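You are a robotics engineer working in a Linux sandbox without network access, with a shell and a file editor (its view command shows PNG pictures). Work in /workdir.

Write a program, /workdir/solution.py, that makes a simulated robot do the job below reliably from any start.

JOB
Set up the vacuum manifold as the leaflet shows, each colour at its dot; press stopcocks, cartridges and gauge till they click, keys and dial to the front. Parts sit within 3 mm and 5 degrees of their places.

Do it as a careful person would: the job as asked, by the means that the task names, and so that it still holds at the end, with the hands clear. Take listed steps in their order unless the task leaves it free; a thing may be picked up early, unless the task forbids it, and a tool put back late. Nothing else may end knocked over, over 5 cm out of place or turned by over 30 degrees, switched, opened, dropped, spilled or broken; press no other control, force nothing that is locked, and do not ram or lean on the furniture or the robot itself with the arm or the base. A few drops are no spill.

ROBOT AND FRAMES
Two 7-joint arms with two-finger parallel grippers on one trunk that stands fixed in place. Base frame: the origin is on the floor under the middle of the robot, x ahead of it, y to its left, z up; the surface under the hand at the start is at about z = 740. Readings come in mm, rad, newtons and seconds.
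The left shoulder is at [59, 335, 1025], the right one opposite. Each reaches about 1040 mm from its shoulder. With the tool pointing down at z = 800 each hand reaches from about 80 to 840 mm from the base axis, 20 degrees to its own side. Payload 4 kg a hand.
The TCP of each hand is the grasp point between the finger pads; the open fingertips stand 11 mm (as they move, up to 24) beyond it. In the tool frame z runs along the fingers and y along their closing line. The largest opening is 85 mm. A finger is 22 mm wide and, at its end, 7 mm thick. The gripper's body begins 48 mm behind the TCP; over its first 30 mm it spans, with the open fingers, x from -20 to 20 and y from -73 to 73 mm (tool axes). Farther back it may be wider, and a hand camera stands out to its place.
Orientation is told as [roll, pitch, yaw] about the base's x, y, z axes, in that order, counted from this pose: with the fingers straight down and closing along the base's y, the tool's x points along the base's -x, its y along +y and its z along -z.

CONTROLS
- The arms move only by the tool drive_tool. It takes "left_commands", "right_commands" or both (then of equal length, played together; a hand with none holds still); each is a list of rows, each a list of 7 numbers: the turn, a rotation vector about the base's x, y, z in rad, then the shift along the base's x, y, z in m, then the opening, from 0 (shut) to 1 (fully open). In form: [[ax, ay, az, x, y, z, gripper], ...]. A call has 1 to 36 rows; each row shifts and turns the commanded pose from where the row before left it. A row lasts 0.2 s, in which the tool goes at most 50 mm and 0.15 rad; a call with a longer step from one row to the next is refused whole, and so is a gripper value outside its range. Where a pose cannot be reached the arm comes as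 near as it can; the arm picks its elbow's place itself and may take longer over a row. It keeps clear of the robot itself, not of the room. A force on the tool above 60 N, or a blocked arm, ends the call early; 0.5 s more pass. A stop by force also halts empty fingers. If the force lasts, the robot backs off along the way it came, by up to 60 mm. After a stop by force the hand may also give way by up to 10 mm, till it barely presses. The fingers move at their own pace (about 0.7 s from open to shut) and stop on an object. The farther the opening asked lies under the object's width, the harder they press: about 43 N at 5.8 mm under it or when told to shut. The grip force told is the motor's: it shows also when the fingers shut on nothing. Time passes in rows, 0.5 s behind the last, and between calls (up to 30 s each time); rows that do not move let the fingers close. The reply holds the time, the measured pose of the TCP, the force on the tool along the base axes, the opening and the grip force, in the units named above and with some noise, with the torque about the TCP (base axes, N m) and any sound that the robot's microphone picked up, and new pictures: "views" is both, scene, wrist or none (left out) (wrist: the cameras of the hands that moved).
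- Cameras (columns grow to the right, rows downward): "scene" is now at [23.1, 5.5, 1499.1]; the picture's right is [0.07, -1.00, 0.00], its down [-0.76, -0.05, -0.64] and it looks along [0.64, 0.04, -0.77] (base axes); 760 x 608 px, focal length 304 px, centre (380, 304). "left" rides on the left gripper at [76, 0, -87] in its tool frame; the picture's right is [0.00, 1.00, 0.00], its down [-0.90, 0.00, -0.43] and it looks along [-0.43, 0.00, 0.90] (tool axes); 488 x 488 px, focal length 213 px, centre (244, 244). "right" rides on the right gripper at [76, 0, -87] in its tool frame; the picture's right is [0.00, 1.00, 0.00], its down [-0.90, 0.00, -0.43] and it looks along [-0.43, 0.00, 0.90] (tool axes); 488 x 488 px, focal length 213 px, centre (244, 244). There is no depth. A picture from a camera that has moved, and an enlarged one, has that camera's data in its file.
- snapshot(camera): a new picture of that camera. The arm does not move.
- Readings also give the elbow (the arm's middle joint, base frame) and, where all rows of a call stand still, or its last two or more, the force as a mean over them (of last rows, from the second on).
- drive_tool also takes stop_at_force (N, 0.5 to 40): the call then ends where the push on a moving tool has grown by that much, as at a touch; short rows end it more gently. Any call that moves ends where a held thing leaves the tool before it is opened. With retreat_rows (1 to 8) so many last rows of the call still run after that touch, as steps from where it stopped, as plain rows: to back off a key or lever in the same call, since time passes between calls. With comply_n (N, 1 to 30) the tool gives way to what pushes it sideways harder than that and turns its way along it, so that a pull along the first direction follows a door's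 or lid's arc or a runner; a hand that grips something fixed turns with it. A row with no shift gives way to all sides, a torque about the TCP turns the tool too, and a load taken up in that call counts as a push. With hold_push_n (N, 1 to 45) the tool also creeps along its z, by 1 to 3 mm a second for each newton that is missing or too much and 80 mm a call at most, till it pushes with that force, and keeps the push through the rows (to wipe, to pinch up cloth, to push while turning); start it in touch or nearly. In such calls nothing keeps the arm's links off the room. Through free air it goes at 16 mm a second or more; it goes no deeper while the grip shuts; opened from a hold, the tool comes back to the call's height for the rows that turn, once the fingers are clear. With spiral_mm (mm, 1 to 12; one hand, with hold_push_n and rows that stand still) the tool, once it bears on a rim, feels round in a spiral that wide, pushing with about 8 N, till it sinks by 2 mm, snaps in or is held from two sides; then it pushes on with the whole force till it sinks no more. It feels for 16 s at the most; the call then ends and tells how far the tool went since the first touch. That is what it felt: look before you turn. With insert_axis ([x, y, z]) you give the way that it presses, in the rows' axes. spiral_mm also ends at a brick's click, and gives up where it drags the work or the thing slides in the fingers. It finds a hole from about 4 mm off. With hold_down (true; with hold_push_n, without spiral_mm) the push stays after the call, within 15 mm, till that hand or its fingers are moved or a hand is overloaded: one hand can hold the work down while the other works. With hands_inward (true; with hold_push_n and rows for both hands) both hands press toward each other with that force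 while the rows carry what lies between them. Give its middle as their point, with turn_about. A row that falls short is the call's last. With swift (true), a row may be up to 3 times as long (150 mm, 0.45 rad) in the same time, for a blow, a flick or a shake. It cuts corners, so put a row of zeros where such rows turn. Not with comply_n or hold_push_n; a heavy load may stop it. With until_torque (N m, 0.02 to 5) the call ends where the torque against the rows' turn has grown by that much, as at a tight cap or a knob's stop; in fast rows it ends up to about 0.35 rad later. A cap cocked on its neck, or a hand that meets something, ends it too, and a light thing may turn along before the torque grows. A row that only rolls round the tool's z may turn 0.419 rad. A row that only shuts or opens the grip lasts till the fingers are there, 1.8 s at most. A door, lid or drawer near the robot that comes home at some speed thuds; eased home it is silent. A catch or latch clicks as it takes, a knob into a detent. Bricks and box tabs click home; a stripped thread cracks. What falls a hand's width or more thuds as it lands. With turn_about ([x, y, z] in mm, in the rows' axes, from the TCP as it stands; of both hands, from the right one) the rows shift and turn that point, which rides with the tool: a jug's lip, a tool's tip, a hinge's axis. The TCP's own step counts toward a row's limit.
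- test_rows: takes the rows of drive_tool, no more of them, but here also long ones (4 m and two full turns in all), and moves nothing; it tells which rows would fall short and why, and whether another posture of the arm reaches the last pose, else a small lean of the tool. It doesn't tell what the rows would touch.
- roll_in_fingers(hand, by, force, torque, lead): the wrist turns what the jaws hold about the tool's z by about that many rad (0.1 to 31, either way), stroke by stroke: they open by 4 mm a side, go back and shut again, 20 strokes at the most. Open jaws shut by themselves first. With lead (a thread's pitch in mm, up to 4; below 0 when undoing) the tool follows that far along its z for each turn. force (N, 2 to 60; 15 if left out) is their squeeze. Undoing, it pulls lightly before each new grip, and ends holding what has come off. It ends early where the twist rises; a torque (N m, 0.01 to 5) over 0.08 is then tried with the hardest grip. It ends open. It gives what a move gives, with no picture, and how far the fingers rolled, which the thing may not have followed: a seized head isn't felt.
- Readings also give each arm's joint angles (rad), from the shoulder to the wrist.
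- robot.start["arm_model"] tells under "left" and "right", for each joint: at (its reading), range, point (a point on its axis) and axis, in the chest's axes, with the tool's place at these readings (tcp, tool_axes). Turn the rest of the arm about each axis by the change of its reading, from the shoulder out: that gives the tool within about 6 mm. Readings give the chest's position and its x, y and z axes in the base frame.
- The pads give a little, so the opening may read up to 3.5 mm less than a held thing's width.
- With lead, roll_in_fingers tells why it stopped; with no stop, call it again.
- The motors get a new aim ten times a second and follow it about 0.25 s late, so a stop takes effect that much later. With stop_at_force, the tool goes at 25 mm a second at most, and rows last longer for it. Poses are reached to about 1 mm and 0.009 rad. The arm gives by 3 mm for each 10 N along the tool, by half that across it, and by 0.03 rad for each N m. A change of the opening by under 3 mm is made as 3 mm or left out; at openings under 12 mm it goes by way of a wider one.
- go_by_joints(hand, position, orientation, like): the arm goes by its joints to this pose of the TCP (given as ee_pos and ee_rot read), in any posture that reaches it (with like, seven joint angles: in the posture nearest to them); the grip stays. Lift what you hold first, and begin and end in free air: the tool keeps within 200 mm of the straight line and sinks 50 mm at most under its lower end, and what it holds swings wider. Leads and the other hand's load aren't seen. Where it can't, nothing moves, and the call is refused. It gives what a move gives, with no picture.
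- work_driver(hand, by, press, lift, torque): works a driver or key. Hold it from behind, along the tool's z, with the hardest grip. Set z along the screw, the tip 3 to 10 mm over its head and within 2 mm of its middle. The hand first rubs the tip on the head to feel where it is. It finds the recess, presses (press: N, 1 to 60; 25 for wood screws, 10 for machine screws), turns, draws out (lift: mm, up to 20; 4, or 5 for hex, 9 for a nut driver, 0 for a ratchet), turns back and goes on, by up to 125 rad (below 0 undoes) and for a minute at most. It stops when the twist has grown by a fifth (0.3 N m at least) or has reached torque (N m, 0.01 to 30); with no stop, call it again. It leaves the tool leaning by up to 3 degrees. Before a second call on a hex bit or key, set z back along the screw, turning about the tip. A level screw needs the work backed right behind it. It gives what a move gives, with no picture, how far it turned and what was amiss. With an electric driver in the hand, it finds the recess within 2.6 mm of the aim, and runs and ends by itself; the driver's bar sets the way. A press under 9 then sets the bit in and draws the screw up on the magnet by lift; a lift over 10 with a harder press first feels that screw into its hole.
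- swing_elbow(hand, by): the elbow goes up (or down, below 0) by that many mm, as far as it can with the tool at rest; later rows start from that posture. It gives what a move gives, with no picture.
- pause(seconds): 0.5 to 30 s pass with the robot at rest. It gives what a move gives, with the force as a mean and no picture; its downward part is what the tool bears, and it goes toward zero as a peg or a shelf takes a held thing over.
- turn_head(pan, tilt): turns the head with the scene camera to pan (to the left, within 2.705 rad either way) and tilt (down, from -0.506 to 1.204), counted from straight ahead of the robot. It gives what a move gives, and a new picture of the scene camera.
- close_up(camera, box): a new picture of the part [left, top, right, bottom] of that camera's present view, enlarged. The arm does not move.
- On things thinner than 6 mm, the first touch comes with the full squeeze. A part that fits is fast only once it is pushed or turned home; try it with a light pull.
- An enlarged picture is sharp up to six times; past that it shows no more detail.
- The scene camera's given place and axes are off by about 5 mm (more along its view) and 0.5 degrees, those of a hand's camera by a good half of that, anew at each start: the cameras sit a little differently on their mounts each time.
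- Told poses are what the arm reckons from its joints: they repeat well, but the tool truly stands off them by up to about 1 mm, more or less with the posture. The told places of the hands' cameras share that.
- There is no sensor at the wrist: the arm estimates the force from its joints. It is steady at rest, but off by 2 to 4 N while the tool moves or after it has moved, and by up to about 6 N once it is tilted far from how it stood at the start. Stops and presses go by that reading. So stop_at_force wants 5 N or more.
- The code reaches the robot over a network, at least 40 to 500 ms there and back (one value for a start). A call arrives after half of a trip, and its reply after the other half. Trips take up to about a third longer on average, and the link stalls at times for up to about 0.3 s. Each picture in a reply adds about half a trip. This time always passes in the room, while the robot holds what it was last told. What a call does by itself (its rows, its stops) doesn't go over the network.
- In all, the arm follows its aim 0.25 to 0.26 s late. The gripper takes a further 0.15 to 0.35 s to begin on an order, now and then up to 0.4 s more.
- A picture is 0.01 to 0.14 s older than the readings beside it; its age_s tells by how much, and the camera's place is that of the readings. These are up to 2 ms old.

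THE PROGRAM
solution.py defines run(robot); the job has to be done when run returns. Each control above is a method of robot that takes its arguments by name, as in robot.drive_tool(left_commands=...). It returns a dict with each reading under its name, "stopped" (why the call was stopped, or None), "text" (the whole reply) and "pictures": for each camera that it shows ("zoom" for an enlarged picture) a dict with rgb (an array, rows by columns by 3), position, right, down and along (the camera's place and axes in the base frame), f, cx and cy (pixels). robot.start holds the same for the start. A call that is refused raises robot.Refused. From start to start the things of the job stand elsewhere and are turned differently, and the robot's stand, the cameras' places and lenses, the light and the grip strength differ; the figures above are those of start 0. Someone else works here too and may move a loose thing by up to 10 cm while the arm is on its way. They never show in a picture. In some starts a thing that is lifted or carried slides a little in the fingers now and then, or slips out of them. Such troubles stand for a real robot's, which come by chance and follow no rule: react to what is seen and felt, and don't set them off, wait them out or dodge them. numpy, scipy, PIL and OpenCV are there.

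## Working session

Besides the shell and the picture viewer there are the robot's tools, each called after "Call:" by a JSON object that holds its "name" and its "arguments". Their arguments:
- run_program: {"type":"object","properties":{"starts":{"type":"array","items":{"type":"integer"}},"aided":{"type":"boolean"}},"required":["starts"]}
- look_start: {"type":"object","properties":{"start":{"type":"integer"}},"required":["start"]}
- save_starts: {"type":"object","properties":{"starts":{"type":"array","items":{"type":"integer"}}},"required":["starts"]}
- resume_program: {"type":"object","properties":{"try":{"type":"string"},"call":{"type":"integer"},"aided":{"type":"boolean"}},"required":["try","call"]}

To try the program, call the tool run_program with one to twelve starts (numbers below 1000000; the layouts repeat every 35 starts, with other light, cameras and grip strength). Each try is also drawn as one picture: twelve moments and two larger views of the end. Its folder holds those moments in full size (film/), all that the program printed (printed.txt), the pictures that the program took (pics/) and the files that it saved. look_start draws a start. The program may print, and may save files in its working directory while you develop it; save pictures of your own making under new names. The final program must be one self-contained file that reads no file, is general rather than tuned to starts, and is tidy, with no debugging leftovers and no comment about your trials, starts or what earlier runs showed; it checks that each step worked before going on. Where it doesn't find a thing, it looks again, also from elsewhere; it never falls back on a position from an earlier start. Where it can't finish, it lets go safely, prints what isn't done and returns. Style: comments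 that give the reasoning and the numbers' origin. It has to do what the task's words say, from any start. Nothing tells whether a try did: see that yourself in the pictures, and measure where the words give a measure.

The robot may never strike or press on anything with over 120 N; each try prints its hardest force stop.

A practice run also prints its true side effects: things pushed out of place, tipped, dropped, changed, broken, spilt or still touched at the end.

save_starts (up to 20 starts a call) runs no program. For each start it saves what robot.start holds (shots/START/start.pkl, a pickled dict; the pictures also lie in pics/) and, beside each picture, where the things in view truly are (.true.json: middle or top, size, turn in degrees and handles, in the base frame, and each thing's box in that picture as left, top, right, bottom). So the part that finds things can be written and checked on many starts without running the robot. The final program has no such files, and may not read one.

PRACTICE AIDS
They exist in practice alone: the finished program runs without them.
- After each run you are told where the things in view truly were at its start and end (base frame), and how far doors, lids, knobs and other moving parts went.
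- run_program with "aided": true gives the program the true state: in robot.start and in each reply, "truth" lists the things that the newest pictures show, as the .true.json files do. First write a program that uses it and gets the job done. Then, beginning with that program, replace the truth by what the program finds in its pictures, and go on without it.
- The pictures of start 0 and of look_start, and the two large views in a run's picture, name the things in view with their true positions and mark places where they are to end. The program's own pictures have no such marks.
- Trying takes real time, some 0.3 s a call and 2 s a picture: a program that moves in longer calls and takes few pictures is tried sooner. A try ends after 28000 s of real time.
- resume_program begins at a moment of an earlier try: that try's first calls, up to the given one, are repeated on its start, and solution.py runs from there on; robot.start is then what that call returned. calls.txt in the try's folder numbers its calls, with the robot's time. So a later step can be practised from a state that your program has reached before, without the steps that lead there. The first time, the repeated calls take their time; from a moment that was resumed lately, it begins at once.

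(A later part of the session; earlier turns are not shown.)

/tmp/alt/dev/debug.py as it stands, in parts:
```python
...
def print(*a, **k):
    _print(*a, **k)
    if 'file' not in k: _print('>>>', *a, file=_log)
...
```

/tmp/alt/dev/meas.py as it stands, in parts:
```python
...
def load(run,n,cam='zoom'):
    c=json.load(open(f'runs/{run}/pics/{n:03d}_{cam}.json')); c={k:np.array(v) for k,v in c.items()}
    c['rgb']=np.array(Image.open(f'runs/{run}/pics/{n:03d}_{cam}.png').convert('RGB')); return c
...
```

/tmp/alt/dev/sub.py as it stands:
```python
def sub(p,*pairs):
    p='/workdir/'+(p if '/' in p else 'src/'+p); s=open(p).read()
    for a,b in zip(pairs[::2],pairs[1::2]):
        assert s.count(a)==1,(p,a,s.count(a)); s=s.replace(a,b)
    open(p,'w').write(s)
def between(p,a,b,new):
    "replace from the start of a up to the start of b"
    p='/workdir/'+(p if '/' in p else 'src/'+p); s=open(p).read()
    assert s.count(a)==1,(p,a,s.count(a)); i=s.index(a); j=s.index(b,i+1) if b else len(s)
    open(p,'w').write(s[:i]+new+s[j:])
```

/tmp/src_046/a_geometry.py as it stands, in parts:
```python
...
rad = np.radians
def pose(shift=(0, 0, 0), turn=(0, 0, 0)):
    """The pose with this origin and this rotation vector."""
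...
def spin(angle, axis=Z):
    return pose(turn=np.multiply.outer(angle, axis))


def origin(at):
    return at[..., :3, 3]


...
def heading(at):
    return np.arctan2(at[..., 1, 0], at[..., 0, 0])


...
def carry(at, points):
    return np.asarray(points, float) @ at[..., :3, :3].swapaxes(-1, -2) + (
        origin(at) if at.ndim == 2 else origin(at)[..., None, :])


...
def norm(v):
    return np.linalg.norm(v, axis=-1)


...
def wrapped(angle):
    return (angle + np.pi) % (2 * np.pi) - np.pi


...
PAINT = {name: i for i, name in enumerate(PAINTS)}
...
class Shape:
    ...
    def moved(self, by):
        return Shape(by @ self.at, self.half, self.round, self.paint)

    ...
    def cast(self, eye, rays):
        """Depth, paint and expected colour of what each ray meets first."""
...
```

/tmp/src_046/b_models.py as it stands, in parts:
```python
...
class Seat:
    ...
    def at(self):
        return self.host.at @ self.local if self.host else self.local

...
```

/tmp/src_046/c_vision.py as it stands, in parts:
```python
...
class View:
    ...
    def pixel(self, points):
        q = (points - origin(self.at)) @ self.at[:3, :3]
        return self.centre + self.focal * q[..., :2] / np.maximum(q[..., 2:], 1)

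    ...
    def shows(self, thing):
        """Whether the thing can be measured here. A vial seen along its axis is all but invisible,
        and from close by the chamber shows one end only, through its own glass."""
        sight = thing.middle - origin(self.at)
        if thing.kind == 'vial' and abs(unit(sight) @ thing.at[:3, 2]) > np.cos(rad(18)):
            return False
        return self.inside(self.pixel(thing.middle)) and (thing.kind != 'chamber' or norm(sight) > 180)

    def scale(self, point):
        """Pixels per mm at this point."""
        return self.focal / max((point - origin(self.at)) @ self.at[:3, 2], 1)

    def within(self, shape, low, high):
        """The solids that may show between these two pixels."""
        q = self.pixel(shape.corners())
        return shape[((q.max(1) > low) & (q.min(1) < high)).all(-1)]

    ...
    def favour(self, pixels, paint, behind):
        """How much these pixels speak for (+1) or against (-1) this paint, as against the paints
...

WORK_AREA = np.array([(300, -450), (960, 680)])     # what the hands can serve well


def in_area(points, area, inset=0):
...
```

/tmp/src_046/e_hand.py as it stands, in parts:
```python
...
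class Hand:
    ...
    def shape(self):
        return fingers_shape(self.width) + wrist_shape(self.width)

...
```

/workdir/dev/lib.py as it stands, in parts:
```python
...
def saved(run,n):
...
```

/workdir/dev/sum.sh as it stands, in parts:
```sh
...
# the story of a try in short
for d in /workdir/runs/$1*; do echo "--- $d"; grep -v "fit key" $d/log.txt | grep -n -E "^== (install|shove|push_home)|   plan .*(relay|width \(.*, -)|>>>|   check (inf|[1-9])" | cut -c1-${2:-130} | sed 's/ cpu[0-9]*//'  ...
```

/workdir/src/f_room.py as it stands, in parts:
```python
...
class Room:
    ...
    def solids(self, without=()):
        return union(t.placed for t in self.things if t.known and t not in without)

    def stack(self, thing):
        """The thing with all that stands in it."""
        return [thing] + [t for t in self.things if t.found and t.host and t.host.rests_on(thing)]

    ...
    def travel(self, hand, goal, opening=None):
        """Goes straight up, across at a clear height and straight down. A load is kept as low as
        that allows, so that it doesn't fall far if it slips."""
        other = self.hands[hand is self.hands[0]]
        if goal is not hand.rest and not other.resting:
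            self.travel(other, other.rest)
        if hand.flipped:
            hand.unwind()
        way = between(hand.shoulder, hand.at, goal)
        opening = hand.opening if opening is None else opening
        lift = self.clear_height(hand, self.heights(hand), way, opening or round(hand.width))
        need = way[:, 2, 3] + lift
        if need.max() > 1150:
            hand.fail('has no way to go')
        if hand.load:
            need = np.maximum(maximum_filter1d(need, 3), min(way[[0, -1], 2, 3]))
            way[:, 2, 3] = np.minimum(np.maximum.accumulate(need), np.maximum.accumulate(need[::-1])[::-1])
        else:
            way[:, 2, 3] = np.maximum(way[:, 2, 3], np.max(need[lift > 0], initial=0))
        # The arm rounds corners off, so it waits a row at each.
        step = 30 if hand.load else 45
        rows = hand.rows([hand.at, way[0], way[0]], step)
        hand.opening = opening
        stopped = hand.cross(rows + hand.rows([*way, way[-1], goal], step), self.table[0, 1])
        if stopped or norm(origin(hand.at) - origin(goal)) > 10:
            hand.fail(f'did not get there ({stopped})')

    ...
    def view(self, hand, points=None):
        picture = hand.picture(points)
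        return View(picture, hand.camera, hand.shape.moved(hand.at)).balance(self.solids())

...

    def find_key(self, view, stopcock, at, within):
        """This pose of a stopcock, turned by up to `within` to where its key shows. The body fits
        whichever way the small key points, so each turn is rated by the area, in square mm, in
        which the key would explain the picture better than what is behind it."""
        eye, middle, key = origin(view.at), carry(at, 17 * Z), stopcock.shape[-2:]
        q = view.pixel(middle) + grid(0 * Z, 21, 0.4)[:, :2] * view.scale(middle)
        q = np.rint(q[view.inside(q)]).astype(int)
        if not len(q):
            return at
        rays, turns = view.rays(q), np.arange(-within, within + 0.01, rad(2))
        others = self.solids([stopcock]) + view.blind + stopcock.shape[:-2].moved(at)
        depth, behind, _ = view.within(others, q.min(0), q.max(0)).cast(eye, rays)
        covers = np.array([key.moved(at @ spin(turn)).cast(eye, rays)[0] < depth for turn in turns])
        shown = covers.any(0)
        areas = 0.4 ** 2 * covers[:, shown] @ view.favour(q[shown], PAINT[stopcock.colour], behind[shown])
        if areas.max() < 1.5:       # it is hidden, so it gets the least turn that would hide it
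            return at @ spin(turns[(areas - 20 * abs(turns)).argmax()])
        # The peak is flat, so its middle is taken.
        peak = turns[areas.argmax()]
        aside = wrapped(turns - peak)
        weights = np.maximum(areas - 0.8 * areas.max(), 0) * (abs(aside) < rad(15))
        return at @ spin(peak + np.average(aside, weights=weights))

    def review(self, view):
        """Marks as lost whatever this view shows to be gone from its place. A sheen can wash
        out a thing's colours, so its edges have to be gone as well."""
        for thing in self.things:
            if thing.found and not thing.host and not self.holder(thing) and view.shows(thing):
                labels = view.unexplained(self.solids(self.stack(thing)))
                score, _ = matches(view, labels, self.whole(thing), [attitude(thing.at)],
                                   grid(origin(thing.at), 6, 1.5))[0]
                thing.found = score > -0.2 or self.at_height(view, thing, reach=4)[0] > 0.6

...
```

```bash
cd /workdir && cat > /tmp/rk3.py <<'E'
import sys,re,pickle; sys.path.insert(0,'/workdir/dev')
from lib import *
from scipy.ndimage import gaussian_filter, binary_dilation, maximum_filter, minimum_filter
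def sharp(P,thr,pen,dil):
    n=P['n']; T=len(P['turns']); C=np.unpackbits(P['covers'])[:T*n*n].reshape(T,n,n)>0
    g=np.log(P['rgb']+20)
    plain=maximum_filter(P['behind'],dil)==minimum_filter(P['behind'],dil)
    step=norm(maximum_filter(g,(3,3,1))-minimum_filter(g,(3,3,1)))/np.sqrt(3)
    rim=C&~minimum_filter(C,(1,3,3))
    return 0.4*(rim*(plain*(np.minimum(step/thr,1)-pen))).sum((1,2))
D=pickle.load(open('/tmp/rk.pkl','rb'))
for thr,pen,dil in ((0.2,0.4,7),(0.3,0.4,7),(0.3,0.3,5),(0.4,0.3,7),(0.2,0.5,5),(0.15,0.5,7)):
    R=[]
    for run,n,name,P in D:
        e=sharp(P,thr,pen,dil); a=P['areas']; t=np.degrees(P['turns']); near=abs(t)<5; far=abs(t)>32
        R.append([x[near].max()-x[far].max() for x in (e,a+2*e,a+4*e)]+[e[near].max(),e[far].max()])
    R=np.array(R); print(thr,pen,dil,*[np.sort(R[:,i])[:4].round(1) for i in range(4)],np.sort(R[:,4])[-3:].round(1))
E
python3 /tmp/rk3.py
```

```text
0.2 0.4 7 [0.8 0.8 2.1 2.6] [-1.9  2.2  9.4 10. ] [-0.3 10.3 17.9 18.9] [1.4 1.5 2.4 2.9] [4.1 4.2 6.6]
0.3 0.4 7 [0.7 3.  3.  3.3] [ 7.  10.  15.6 16.8] [17.4 20.2 25.8 27.6] [0.7 1.  1.8 2.4] [0.  0.  6.1]
0.3 0.3 5 [-0.4  3.4  3.8  4.5] [ 5.7 13.8 14.5 15.7] [14.8 26.8 27.9 28.8] [2.2 2.3 4.5 4.8] [3.5 4.4 7.1]
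0.4 0.3 7 [-0.1  2.8  3.1  3.1] [ 6.   8.4 14.8 16.2] [15.5 21.3 22.4 28.6] [0.9 1.3 2.2 2.5] [1.  1.1 6.2]
0.2 0.5 5 [1.1 4.8 5.  5.1] [ 6.7 16.  17.5 17.9] [16.9 22.5 32.3 34.1] [1.  1.1 3.  3.6] [0.9 1.2 4.9]
0.15 0.5 7 [-0.1  0.   1.2  1.4] [-3.3 -0.2  6.4  7.8] [-3.3  5.4 12.  14.6] [0.8 1.1 2.1 2.5] [4.5 4.6 5.6]
```

```bash
cd /workdir && cat > /tmp/v5.py <<'E'
from scipy.ndimage import maximum_filter, minimum_filter
_cache={}
def prof(self,view,stopcock,at,within):
    k=(id(view),at.tobytes())
    if k in _cache: return _cache[k]
    _cache.clear() if len(_cache)>5 else 0
    eye, middle, key = origin(view.at), carry(at, 17 * Z), stopcock.shape[-2:]
    span = np.arange(-21, 21, 0.4) * view.scale(middle)
    q = np.rint(view.pixel(middle) + np.stack(np.meshgrid(span, span), -1)).astype(int)
    square, inside = q.shape[:2], view.inside(q)
    q = np.clip(q, 0, view.size - 1).reshape(-1, 2)
    rays, turns = view.rays(q), np.arange(-within, within + 0.01, rad(2))
    others = self.solids([stopcock]) + view.blind + stopcock.shape[:-2].moved(at)
    depth, behind, _ = view.within(others, q.min(0), q.max(0)).cast(eye, rays)
    covers = np.array([key.moved(at @ spin(turn)).cast(eye, rays)[0] < depth for turn in turns]) & inside.ravel()
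    shown = covers.any(0)
    areas = 0.4 ** 2 * covers[:, shown] @ view.favour(q[shown], PAINT[stopcock.colour], behind[shown])
    C=covers.reshape(-1,*square); B=behind.reshape(square)
    g=np.log(view.rgb[q[:,1],q[:,0]]+20).reshape(*square,3)
    step=norm(maximum_filter(g,(3,3,1))-minimum_filter(g,(3,3,1)))/np.sqrt(3)
    rim=C&~minimum_filter(C,(1,3,3))
    E={}
    for nm,(thr,pen,dil) in dict(a=(0.3,0.4,7),b=(0.25,0.5,5)).items():
        plain=(maximum_filter(B,dil)==minimum_filter(B,dil))
        E[nm]=0.4*(rim*(plain*(np.minimum(step/thr,1)-pen))).sum((1,2))
    _cache[k]=turns,areas,E,view
    return _cache[k]
def make(nm,w):
    def f(self,view,stopcock,at,within):
        turns,areas,E,_=prof(self,view,stopcock,at,within); areas=areas+w*E[nm]
        if areas.max() < 1.5: return at @ spin(turns[(areas - 20 * abs(turns)).argmax()])
        peak = turns[areas.argmax()]
        aside = wrapped(turns - peak)
        weights = np.maximum(areas - 0.8 * areas.max(), 0) * (abs(aside) < rad(15))
        return at @ spin(peak + np.average(aside, weights=weights))
    return f
variants={'0':make('a',0),'a2':make('a',2),'a4':make('a',4),'b2':make('b',2)}
E
time python3 dev/tkey2.py /tmp/v5.py | cut -c1-170
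```

```text
041 3 279 green behind  31 T 0 [-4 -4 20] a2 [-3 -3 -3] a4 [-2 -2 -2] b2 [-2 -2 -2]
042 1 295 yello behind  38 T 0 [ 0 -9 48] a2 [ 0 -9 48] a4 [ 0 -9 48] b2 [ 0  1 48]
042 5 413 blue  behind  23 T 0 [ 0  0 20] a2 [1 0 1] a4 [1 0 1] b2 [0 0 1]
044 45 412 black behind  24 T 0 [4 4 5] a2 [3 2 3] a4 [2 1 2] b2 [2 1 3]
044 45 418 black behind  24 T 0 [4 3 6] a2 [2 1 2] a4 [1 1 1] b2 [1 1 2]
0 n>3.5 [3 4 5] n>6 [0 1 3] rms(<6) 0.95
a2 n>3.5 [0 1 1] n>6 [0 1 1] rms(<6) 0.66
a4 n>3.5 [0 1 1] n>6 [0 1 1] rms(<6) 0.63
b2 n>3.5 [0 0 1] n>6 [0 0 1] rms(<6) 0.63
real	2m0.331s
user	1m56.760s
sys	0m3.696s
```

```bash
cd /workdir && sed -n 1,22p src/a_geometry.py && python3 - <<'E'
exec(open('/workdir/dev/sub.py').read())
between('f_room.py', "    def find_key(self, view", "    def review(self, view):", '''    def find_key(self, view, stopcock, at, within):
        """This pose of a stopcock, turned by up to `within` to where its key shows. The body fits
        whichever way the small key points, so each turn is rated by the area, in square mm, in
        which the key would explain the picture better than what is behind it. That also goes for
        a shadow, and not for a black key with a sheen, so a sharp outline counts as well."""
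        eye, middle, key = origin(view.at), carry(at, 17 * Z), stopcock.shape[-2:]
        span = np.arange(-21, 21, 0.4) * view.scale(middle)
        square = np.rint(view.pixel(middle) + np.dstack(np.meshgrid(span, span))).astype(int)
        q = np.clip(square, 0, view.size - 1).reshape(-1, 2)
        rays, turns = view.rays(q), np.arange(-within, within + 0.01, rad(2))
        others = self.solids([stopcock]) + view.blind + stopcock.shape[:-2].moved(at)
        depth, behind, _ = view.within(others, q.min(0), q.max(0)).cast(eye, rays)
        covers = np.array([key.moved(at @ spin(turn)).cast(eye, rays)[0] < depth for turn in turns])
        covers &= view.inside(square).ravel()
        shown, masks = covers.any(0), covers.reshape(-1, len(span), len(span))
        areas = 0.4 ** 2 * covers[:, shown] @ view.favour(q[shown], PAINT[stopcock.colour], behind[shown])
        outlines = masks & ~minimum_filter(masks, (1, 3, 3))
        sharp = view.sharpness(q.reshape(square.shape), behind.reshape(masks[0].shape))
        rating = areas + 3 * 0.4 * (outlines * sharp).sum((1, 2))
        if rating.max() < 1.5:      # it is hidden, so it gets the least turn that would hide it
            return at @ spin(turns[(rating - 20 * abs(turns)).argmax()])
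        # Of two peaks that are much alike, the nearer one is taken. It is flat, so its middle counts.
        peak = (rating * (1 - 0.1 * abs(turns))).argmax()
        aside = wrapped(turns - turns[peak])
        weights = np.maximum(rating - 0.8 * rating[peak], 0) * (abs(aside) < rad(15))
        return at @ spin(turns[peak] + np.average(aside, weights=weights))

''')
sub('c_vision.py', """

WORK_AREA = """, '''
    def sharpness(self, pixels, behind):
        """How much each of a grid of pixels speaks for (+0.5) or against (-0.5) an edge: a step by
        a quarter in brightness from its neighbours, where the paints `behind` it have none."""
        shade = np.log(self.rgb[pixels[..., 1], pixels[..., 0]] + 20)
        step = norm(maximum_filter(shade, (3, 3, 1)) - minimum_filter(shade, (3, 3, 1))) / np.sqrt(3)
        return (np.minimum(step / 0.25, 1) - 0.5) * (maximum_filter(behind, 5) == minimum_filter(behind, 5))


WORK_AREA = ''')
E
grep -n "ndimage" src/*.py; sed -n 124,150p src/c_vision.py
```

```text
"""Sets up the vacuum manifold: vials, chamber, plate, stopcocks, gauge and cartridges.

Every thing is modelled by boxes and cylinders. The head's camera finds the things by their
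colours, and a hand's camera measures each by its edges just before it is taken or something is
put into it. A part's height in the fingers is felt on the rim of its seat, and its click is
listened for. Each part is measured again in its place; whatever goes wrong on the way raises
Trouble, and the part is tried anew from wherever that has left it.
"""
import itertools
from collections import namedtuple
from contextlib import contextmanager
from functools import lru_cache

import cv2
import numpy as np
from scipy.ndimage import maximum_filter1d
from scipy.optimize import linear_sum_assignment
from scipy.spatial.transform import Rotation

# ------------------------------------------------------------------ geometry
# Lengths are in mm; a pose is a 4 x 4 matrix, or a stack of them.

src/a_geometry.py:16:from scipy.ndimage import maximum_filter1d
            if paint != PAINT['hand']:
                cover &= (EVIDENCE[paint] > 0)[labels]
            labels[cover] = PAINT['any']
        return labels

    def favour(self, pixels, paint, behind):
        """How much these pixels speak for (+1) or against (-1) this paint, as against the paints
        `behind` it. A sheen spoils a dark paint's label, so its contrast counts for a third."""
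        label, rgb = (picture[pixels[:, 1], pixels[:, 0]] for picture in (self.labels, self.rgb))
        # The fingers may show 1.5 mm off their model.
        fingers = Shape(self.blind.at, self.blind.half + 1.5, self.blind.round, self.blind.paint)
        near = np.isfinite(fingers.cast(origin(self.at), self.rays(pixels))[0])
        against = np.maximum(EVIDENCE[behind, label], np.where(near, EVIDENCE[PAINT['hand'], label], -1))
        contrast = np.zeros(len(pixels))
        for other in set(behind[~near]) - {PAINT['any']}:
            over = behind == other
            ground = np.median(rgb[over & ~near], 0)
            step = RGB[paint] - ground      # a sheen leaves a good quarter of this
            contrast[over] = (rgb[over] - ground - step / 4) @ step / (step @ step + 1600)
        return (EVIDENCE[paint, label] - against + 2 * np.where(near, np.minimum(contrast, 0), contrast)) / 3

    def sharpness(self, pixels, behind):
        """How much each of a grid of pixels speaks for (+0.5) or against (-0.5) an edge: a step by
        a quarter in brightness from its neighbours, where the paints `behind` it have none."""
        shade = np.log(self.rgb[pixels[..., 1], pixels[..., 0]] + 20)
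        step = norm(maximum_filter(shade, (3, 3, 1)) - minimum_filter(shade, (3, 3, 1))) / np.sqrt(3)
        return (np.minimum(step / 0.25, 1) - 0.5) * (maximum_filter(behind, 5) == minimum_filter(behind, 5))
```

```bash
cd /workdir && sed -i 's/^from scipy.ndimage import maximum_filter1d/from scipy.ndimage import maximum_filter, minimum_filter/' src/a_geometry.py && sed -i 's/maximum_filter1d(need, 3)/maximum_filter(need, 3)/' src/f_room.py && awk 'length>110 {print FILENAME": "FNR}' src/*.py; cat > /tmp/t.py <<'E'
import sys,re,pickle,time; sys.path.insert(0,'/workdir/dev')
from lib import *
v,room=saved('046_start50',342); t=room.by['black stopcock']
t0=time.time(); print(np.degrees(heading(room.find_key(v,t,t.at,np.pi))),time.time()-t0)
for d in ((300,0,0),(0,300,0),(0,0,400),(0,0,-100)): print(np.degrees(heading(room.find_key(v,t,pose(d)@t.at,rad(32)))))
E=[]
for run,n,name,P in pickle.load(open('/tmp/rk.pkl','rb')):
    if 'black' not in name: continue
    v,room=saved(run,n); t=room.by[name]
    E.append(np.degrees(wrapped(heading(room.find_key(v,t,t.at@spin(rad(150)),np.pi))-heading(t.at))))
print(np.round(E,1))
E
OMP_NUM_THREADS=1 python3 /tmp/t.py & OMP_NUM_THREADS=1 python3 dev/tkey2.py /tmp/v0.py; wait; head -20 dev/tfall.py
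```

```text
-90.28560565885344 0.6836001873016357
-90.30352037691101
-90.30352037691101
-90.30352037691101
-90.30352037691101
[-1.2  0.   0.   0.   0.5  0.4  0.   0.   0.7  0.8 -1.1  0.7  1.   0.  -0.2 -0.8 -1.1  0.1  0.5 -0.8 -1.3 -0.5  1.1 -0.6  1.   1.1  0.  -0.5  0.6 -0.8  0.7 -0.8  0.   0.   0.1  0.2  0.7  0.6  0.
  0.9]
old n>3.5 [0 0 0] n>6 [0 0 0] rms(<6) 0.62
import sys; sys.path.insert(0,'/workdir/dev')
from lib import *
import time
CASES=[('027',311,314,317,'yellow stopcock',(586,-142,761)),('028',317,320,323,'yellow stopcock',(613,-195,750)),('029',634,637,641,'red cartridge',(390,523,749)),('030',279,282,285,'red stopcock',(470,95,745))]
def found(run,o,a,b,name,true):
    ov,room=saved(run,o); t=room.by[name]; t.found=False; t.host=None; t.at=pose(np.array(true)+(60,-50,80))
    views=[saved(run,n)[0] for n in (a,b)]
    it=iter(views[::-1] if 'r' in sys.argv else views); room.look_at=lambda *a,**k: None; room.view=lambda *a: next(it)
    t0=time.time(); room.find_fallen(ov,t)
    print(run,name,t.found,(t.middle-true).round(1),'tilt',np.degrees(tilt(t.at)).round(1),f'{time.time()-t0:.0f}s')
    return room,t,views
if __name__=='__main__':
    _s,_f=search,fit
    import lib
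    def s2(view,labels,thing,st,pl,step):
        r=_s(view,labels,thing,st,pl,step); print('  search',len(st),len(pl),round(r[0],2),origin(r[1]).round(),np.degrees(tilt(r[1])).round()); return r
    def f2(views,loose,others,spans,*a,**k):
        r=_f(views,loose,others,spans,*a,**k)
        if spans in ([30],(6,4,3)):
            for t in r: print('     fit',round(r[t],2),t.middle.round(1),np.degrees(tilt(t.at)).round())
```

```bash
cd /workdir && sed -n 499,580p runs/046_start48/log.txt | sed 's/ q \[[^]]*\]//; s/ cpu[0-9]*//' | grep -v "search\|fit plate" | cut -c1-150
```

```text
== install red stopcock
== pick red stopcock
== plan red stopcock
   plan left cost 0.5 width (13.6, 18.5) spot (0, 0, 12) lean 8 direct
214 t465 l drive 18 [  53.3 -229.3 -148.2] at [481.8, -102.9, 824.0] F [0.7, -1.6, 2.5] w 18.5 0.0
215 snapshot {'camera': 'left'}
   fit red stopcock q0.87 d [-2.1  2.3 -0. ] [0.  0.  0.2] at [484.5 -98.9 748.5] -65.9 | err [-0.2  1.  -0.2] yaw 0.1 tilt 0/0
216 close_up {'camera': 'left', 'box': [157, 178, 319, 340]}
   key red stopcock in rack turn -0.2 to -66.1 | err [-0.2  1.  -0.2] yaw -0.1 tilt 0/0
== plan red stopcock
   plan left cost 0.5 width (13.6, 18.5) spot (0, 0, 12) lean 8 direct
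217 t468 l drive 5 [-0.2  2.7 -5.3] at [481.4, -100.6, 818.8] F [1.1, -3.7, 1.2] w 18.5 0.1
218 close_up {'camera': 'left', 'box': [160, 182, 322, 344]}
   fit red stopcock q0.85 d [ 0.3 -0.1 -0. ] [ 0.   0.  -0.3] at [484.8 -99.  748.5] -66.4 | err [ 0.1  1.  -0.2] yaw -0.4 tilt 0/0
219 t471 l drive 7 [  0.    0.  -32.6] at [481.9, -100.6, 785.7] F [3.1, -2.9, 0.5] w 18.5 0.1
220 t473 l drive 1 [0. 0. 0.] at [481.8, -100.3, 785.8] F [3.5, -2.9, 0.6] w 13.5 35.7
221 close_up {'camera': 'left', 'box': [159, 202, 321, 364]}
   fit red stopcock q0.89 d [-0.3  0.7  0. ] [0.  0.  0.2] at [484.5 -98.2 748.5] -66.3 | err [-0.2  1.8 -0.2] yaw -1.3 tilt 0/0
222 t475 l drive 3 [ 0.  0. 12.] at [481.4, -100.2, 798.1] F [2.5, -2.3, -1.9] w 13.5 36.0
== plan red stopcock
   plan left cost 0.0 width (13.6, 18.5) spot (0, 0, 12) lean 8 direct
== approach left
223 t482 l drive 29 [-17.1 239.8  99.2] at [465.0, 138.7, 897.6] F [2.0, -4.0, 0.6] w 13.3 35.7
224 t484 l swing 1 [0 0 0] at [464.4, 139.1, 897.3] F [2.6, -1.1, 0.4] w 13.3 35.5
225 close_up {'camera': 'left', 'box': [159, 187, 321, 349]}
== feel left
   rim [464.8 138.2 882.3]
226 t485 l drive 1 [ 0.3 -1.   0. ] at [465.4, 138.4, 897.3] F [2.0, 0.5, 0.4] w 13.3 35.4
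227 t486 l drive 1 [-0.6 -0.2  0. ] at [464.5, 138.5, 897.1] F [2.1, -0.8, 0.1] w 13.3 36.0
228 t490 l drive 13 [  0.    0.  -26.8] at [464.9, 138.2, 878.4] F [2.8, -2.2, 2.5] w 13.3 35.5 stopped in row 12 (left hand): the force on the tool c
   rim [463.8 143.6 882.3]
229 t491 l drive 2 [0.  0.  7.9] at [464.5, 138.2, 886.4] F [2.6, -1.5, -0.3] w 13.3 35.8
230 close_up {'camera': 'left', 'box': [158, 188, 320, 350]}
   fit red stopcock q0.38 d [ 0.6  0.1 -0. ] [-0.  -0.  -2.1] at [466.4 135.3 849.1] -171.9 | err [ 2.7  0.2 -3.6] yaw -17.9 tilt 0/3
   fit red stopcock q0.65 d [-0.3  3.5 -0. ] [-0.1 -0.   4.2] at [465.5 138.8 849.1] -165.5 | err [ 1.2  3.6 -3.6] yaw -11.5 tilt 0/3
   fit red stopcock q0.71 d [ 0.1  1.5 -0. ] [-4.5 -0.8  4.1] at [465.9 136.7 849.1] -165.7 | err [ 1.4  2.8 -4.1] yaw -11.7 tilt 4/3
   key red stopcock held turn 14.8 to -150.7 | err [ 0.   3.1 -3.6] yaw 3.3 tilt 0/3
== approach left
231 t494 l drive 8 [-1.4  7.8 11. ] at [463.4, 146.1, 897.1] F [-0.1, -2.7, 0.7] w 13.3 35.8
232 close_up {'camera': 'left', 'box': [158, 184, 320, 346]}
== feel left
   rim [462.9 145.8 882.3]
233 t498 l drive 13 [  0.    0.  -26.8] at [463.8, 146.1, 878.4] F [1.6, -0.9, 3.2] w 13.3 35.6 stopped in row 12 (left hand): the force on the tool c
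   rim [463.9 140.4 882.3]
234 t499 l drive 2 [0.  0.  7.9] at [463.2, 146.1, 886.3] F [3.3, -1.7, -1.7] w 13.3 35.8
235 close_up {'camera': 'left', 'box': [158, 184, 320, 346]}
   fit red stopcock q0.54 d [-0.8 -0.1  0. ] [ 0.1 -0.  -2.3] at [463.5 146.1 849. ] -172.2 | err [ 0.8  3.1 -3.7] yaw 0.8 tilt 0/3
   fit red stopcock q0.61 d [-0.7 -0.1  0. ] [ 0.  -0.  -2.1] at [463.5 146.1 849. ] -172.0 | err [ 0.8  3.1 -3.7] yaw 1.0 tilt 0/3
   fit red stopcock q0.66 d [-1.1 -2.   0. ] [-4.   0.6 -3.4] at [463.2 144.3 849. ] -173.4 | err [ 0.8  2.4 -4.1] yaw -0.4 tilt 4/3
   key red stopcock held turn 0.1 to -171.9 | err [ 0.8  3.1 -3.7] yaw 1.1 tilt 0/3
== approach left
236 t502 l drive 5 [  2.6 -11.1  11.1] at [465.4, 135.1, 897.1] F [2.2, -1.4, 2.4] w 13.3 36.0
237 close_up {'camera': 'left', 'box': [162, 191, 324, 353]}
== feel left
   rim [465.6 134.8 882.3]
238 t506 l drive 13 [  0.    0.  -26.8] at [465.6, 134.8, 871.0] F [1.1, -0.7, 2.7] w 13.3 36.1
239 t508 l drive 1 [0.  0.  0.7] at [465.6, 134.8, 872.1] F [0.6, -1.1, 1.3] w 13.3 35.9
   rim [464.7 140.2 882.3]
240 t509 l drive 4 [ 0.   0.  14.2] at [465.7, 134.8, 886.4] F [1.7, -3.9, -1.0] w 13.3 35.5
241 close_up {'camera': 'left', 'box': [163, 192, 325, 354]}
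   fit red stopcock q0.53 d [0.1 0.  0. ] [-0.1  0.  -1.8] at [466.  134.8 849.1] -171.8 | err [ 0.4  2.8 -3.6] yaw -0.8 tilt 0/3
   fit red stopcock q0.50 d [0.1 0.  0. ] [-0.1  0.  -1.7] at [466.  134.8 849.1] -171.7 | err [ 0.4  2.8 -3.6] yaw -0.7 tilt 0/3
   fit red stopcock q0.67 d [-0. -2.  0.] [-4.4  0.5 -2.7] at [465.8 132.8 849.1] -172.8 | err [ 0.4  2.  -4.1] yaw -1.8 tilt 4/3
   key red stopcock held turn 0.5 to -172.3 | err [ 0.4  2.  -4.1] yaw -1.3 tilt 4/3
>>> the red stopcock does not meet the rim of its place
== plan red stopcock
   plan left cost 0.0 width (13.6, 18.5) spot (0, 0, 12) lean 3 direct
== approach left
242 t512 l drive 5 [-0.4  0.4 11. ] at [465.9, 135.9, 897.0] F [2.7, -3.3, 1.1] w 13.3 35.6
243 close_up {'camera': 'left', 'box': [163, 187, 325, 349]}
```

```bash
cd /workdir && wc -l src/*.py && ls runs 2>/dev/null | tail -5; ls; cat dev/build.sh
```

```text
   229 src/a_geometry.py
   204 src/b_models.py
   340 src/c_vision.py
   251 src/d_plan.py
   235 src/e_hand.py
   433 src/f_room.py
   517 src/g_job.py
  2209 total
046_start53
046_start54
046_start77
046_start78
046_start84
dev
pics
runs
shots
solution.py
src
start0
#!/bin/bash
# usage: build.sh [extra files appended]
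cd /workdir; cat src/*.py "$@" > solution.py; python3 -m py_compile solution.py && wc -l solution.py; rm -rf __pycache__
```

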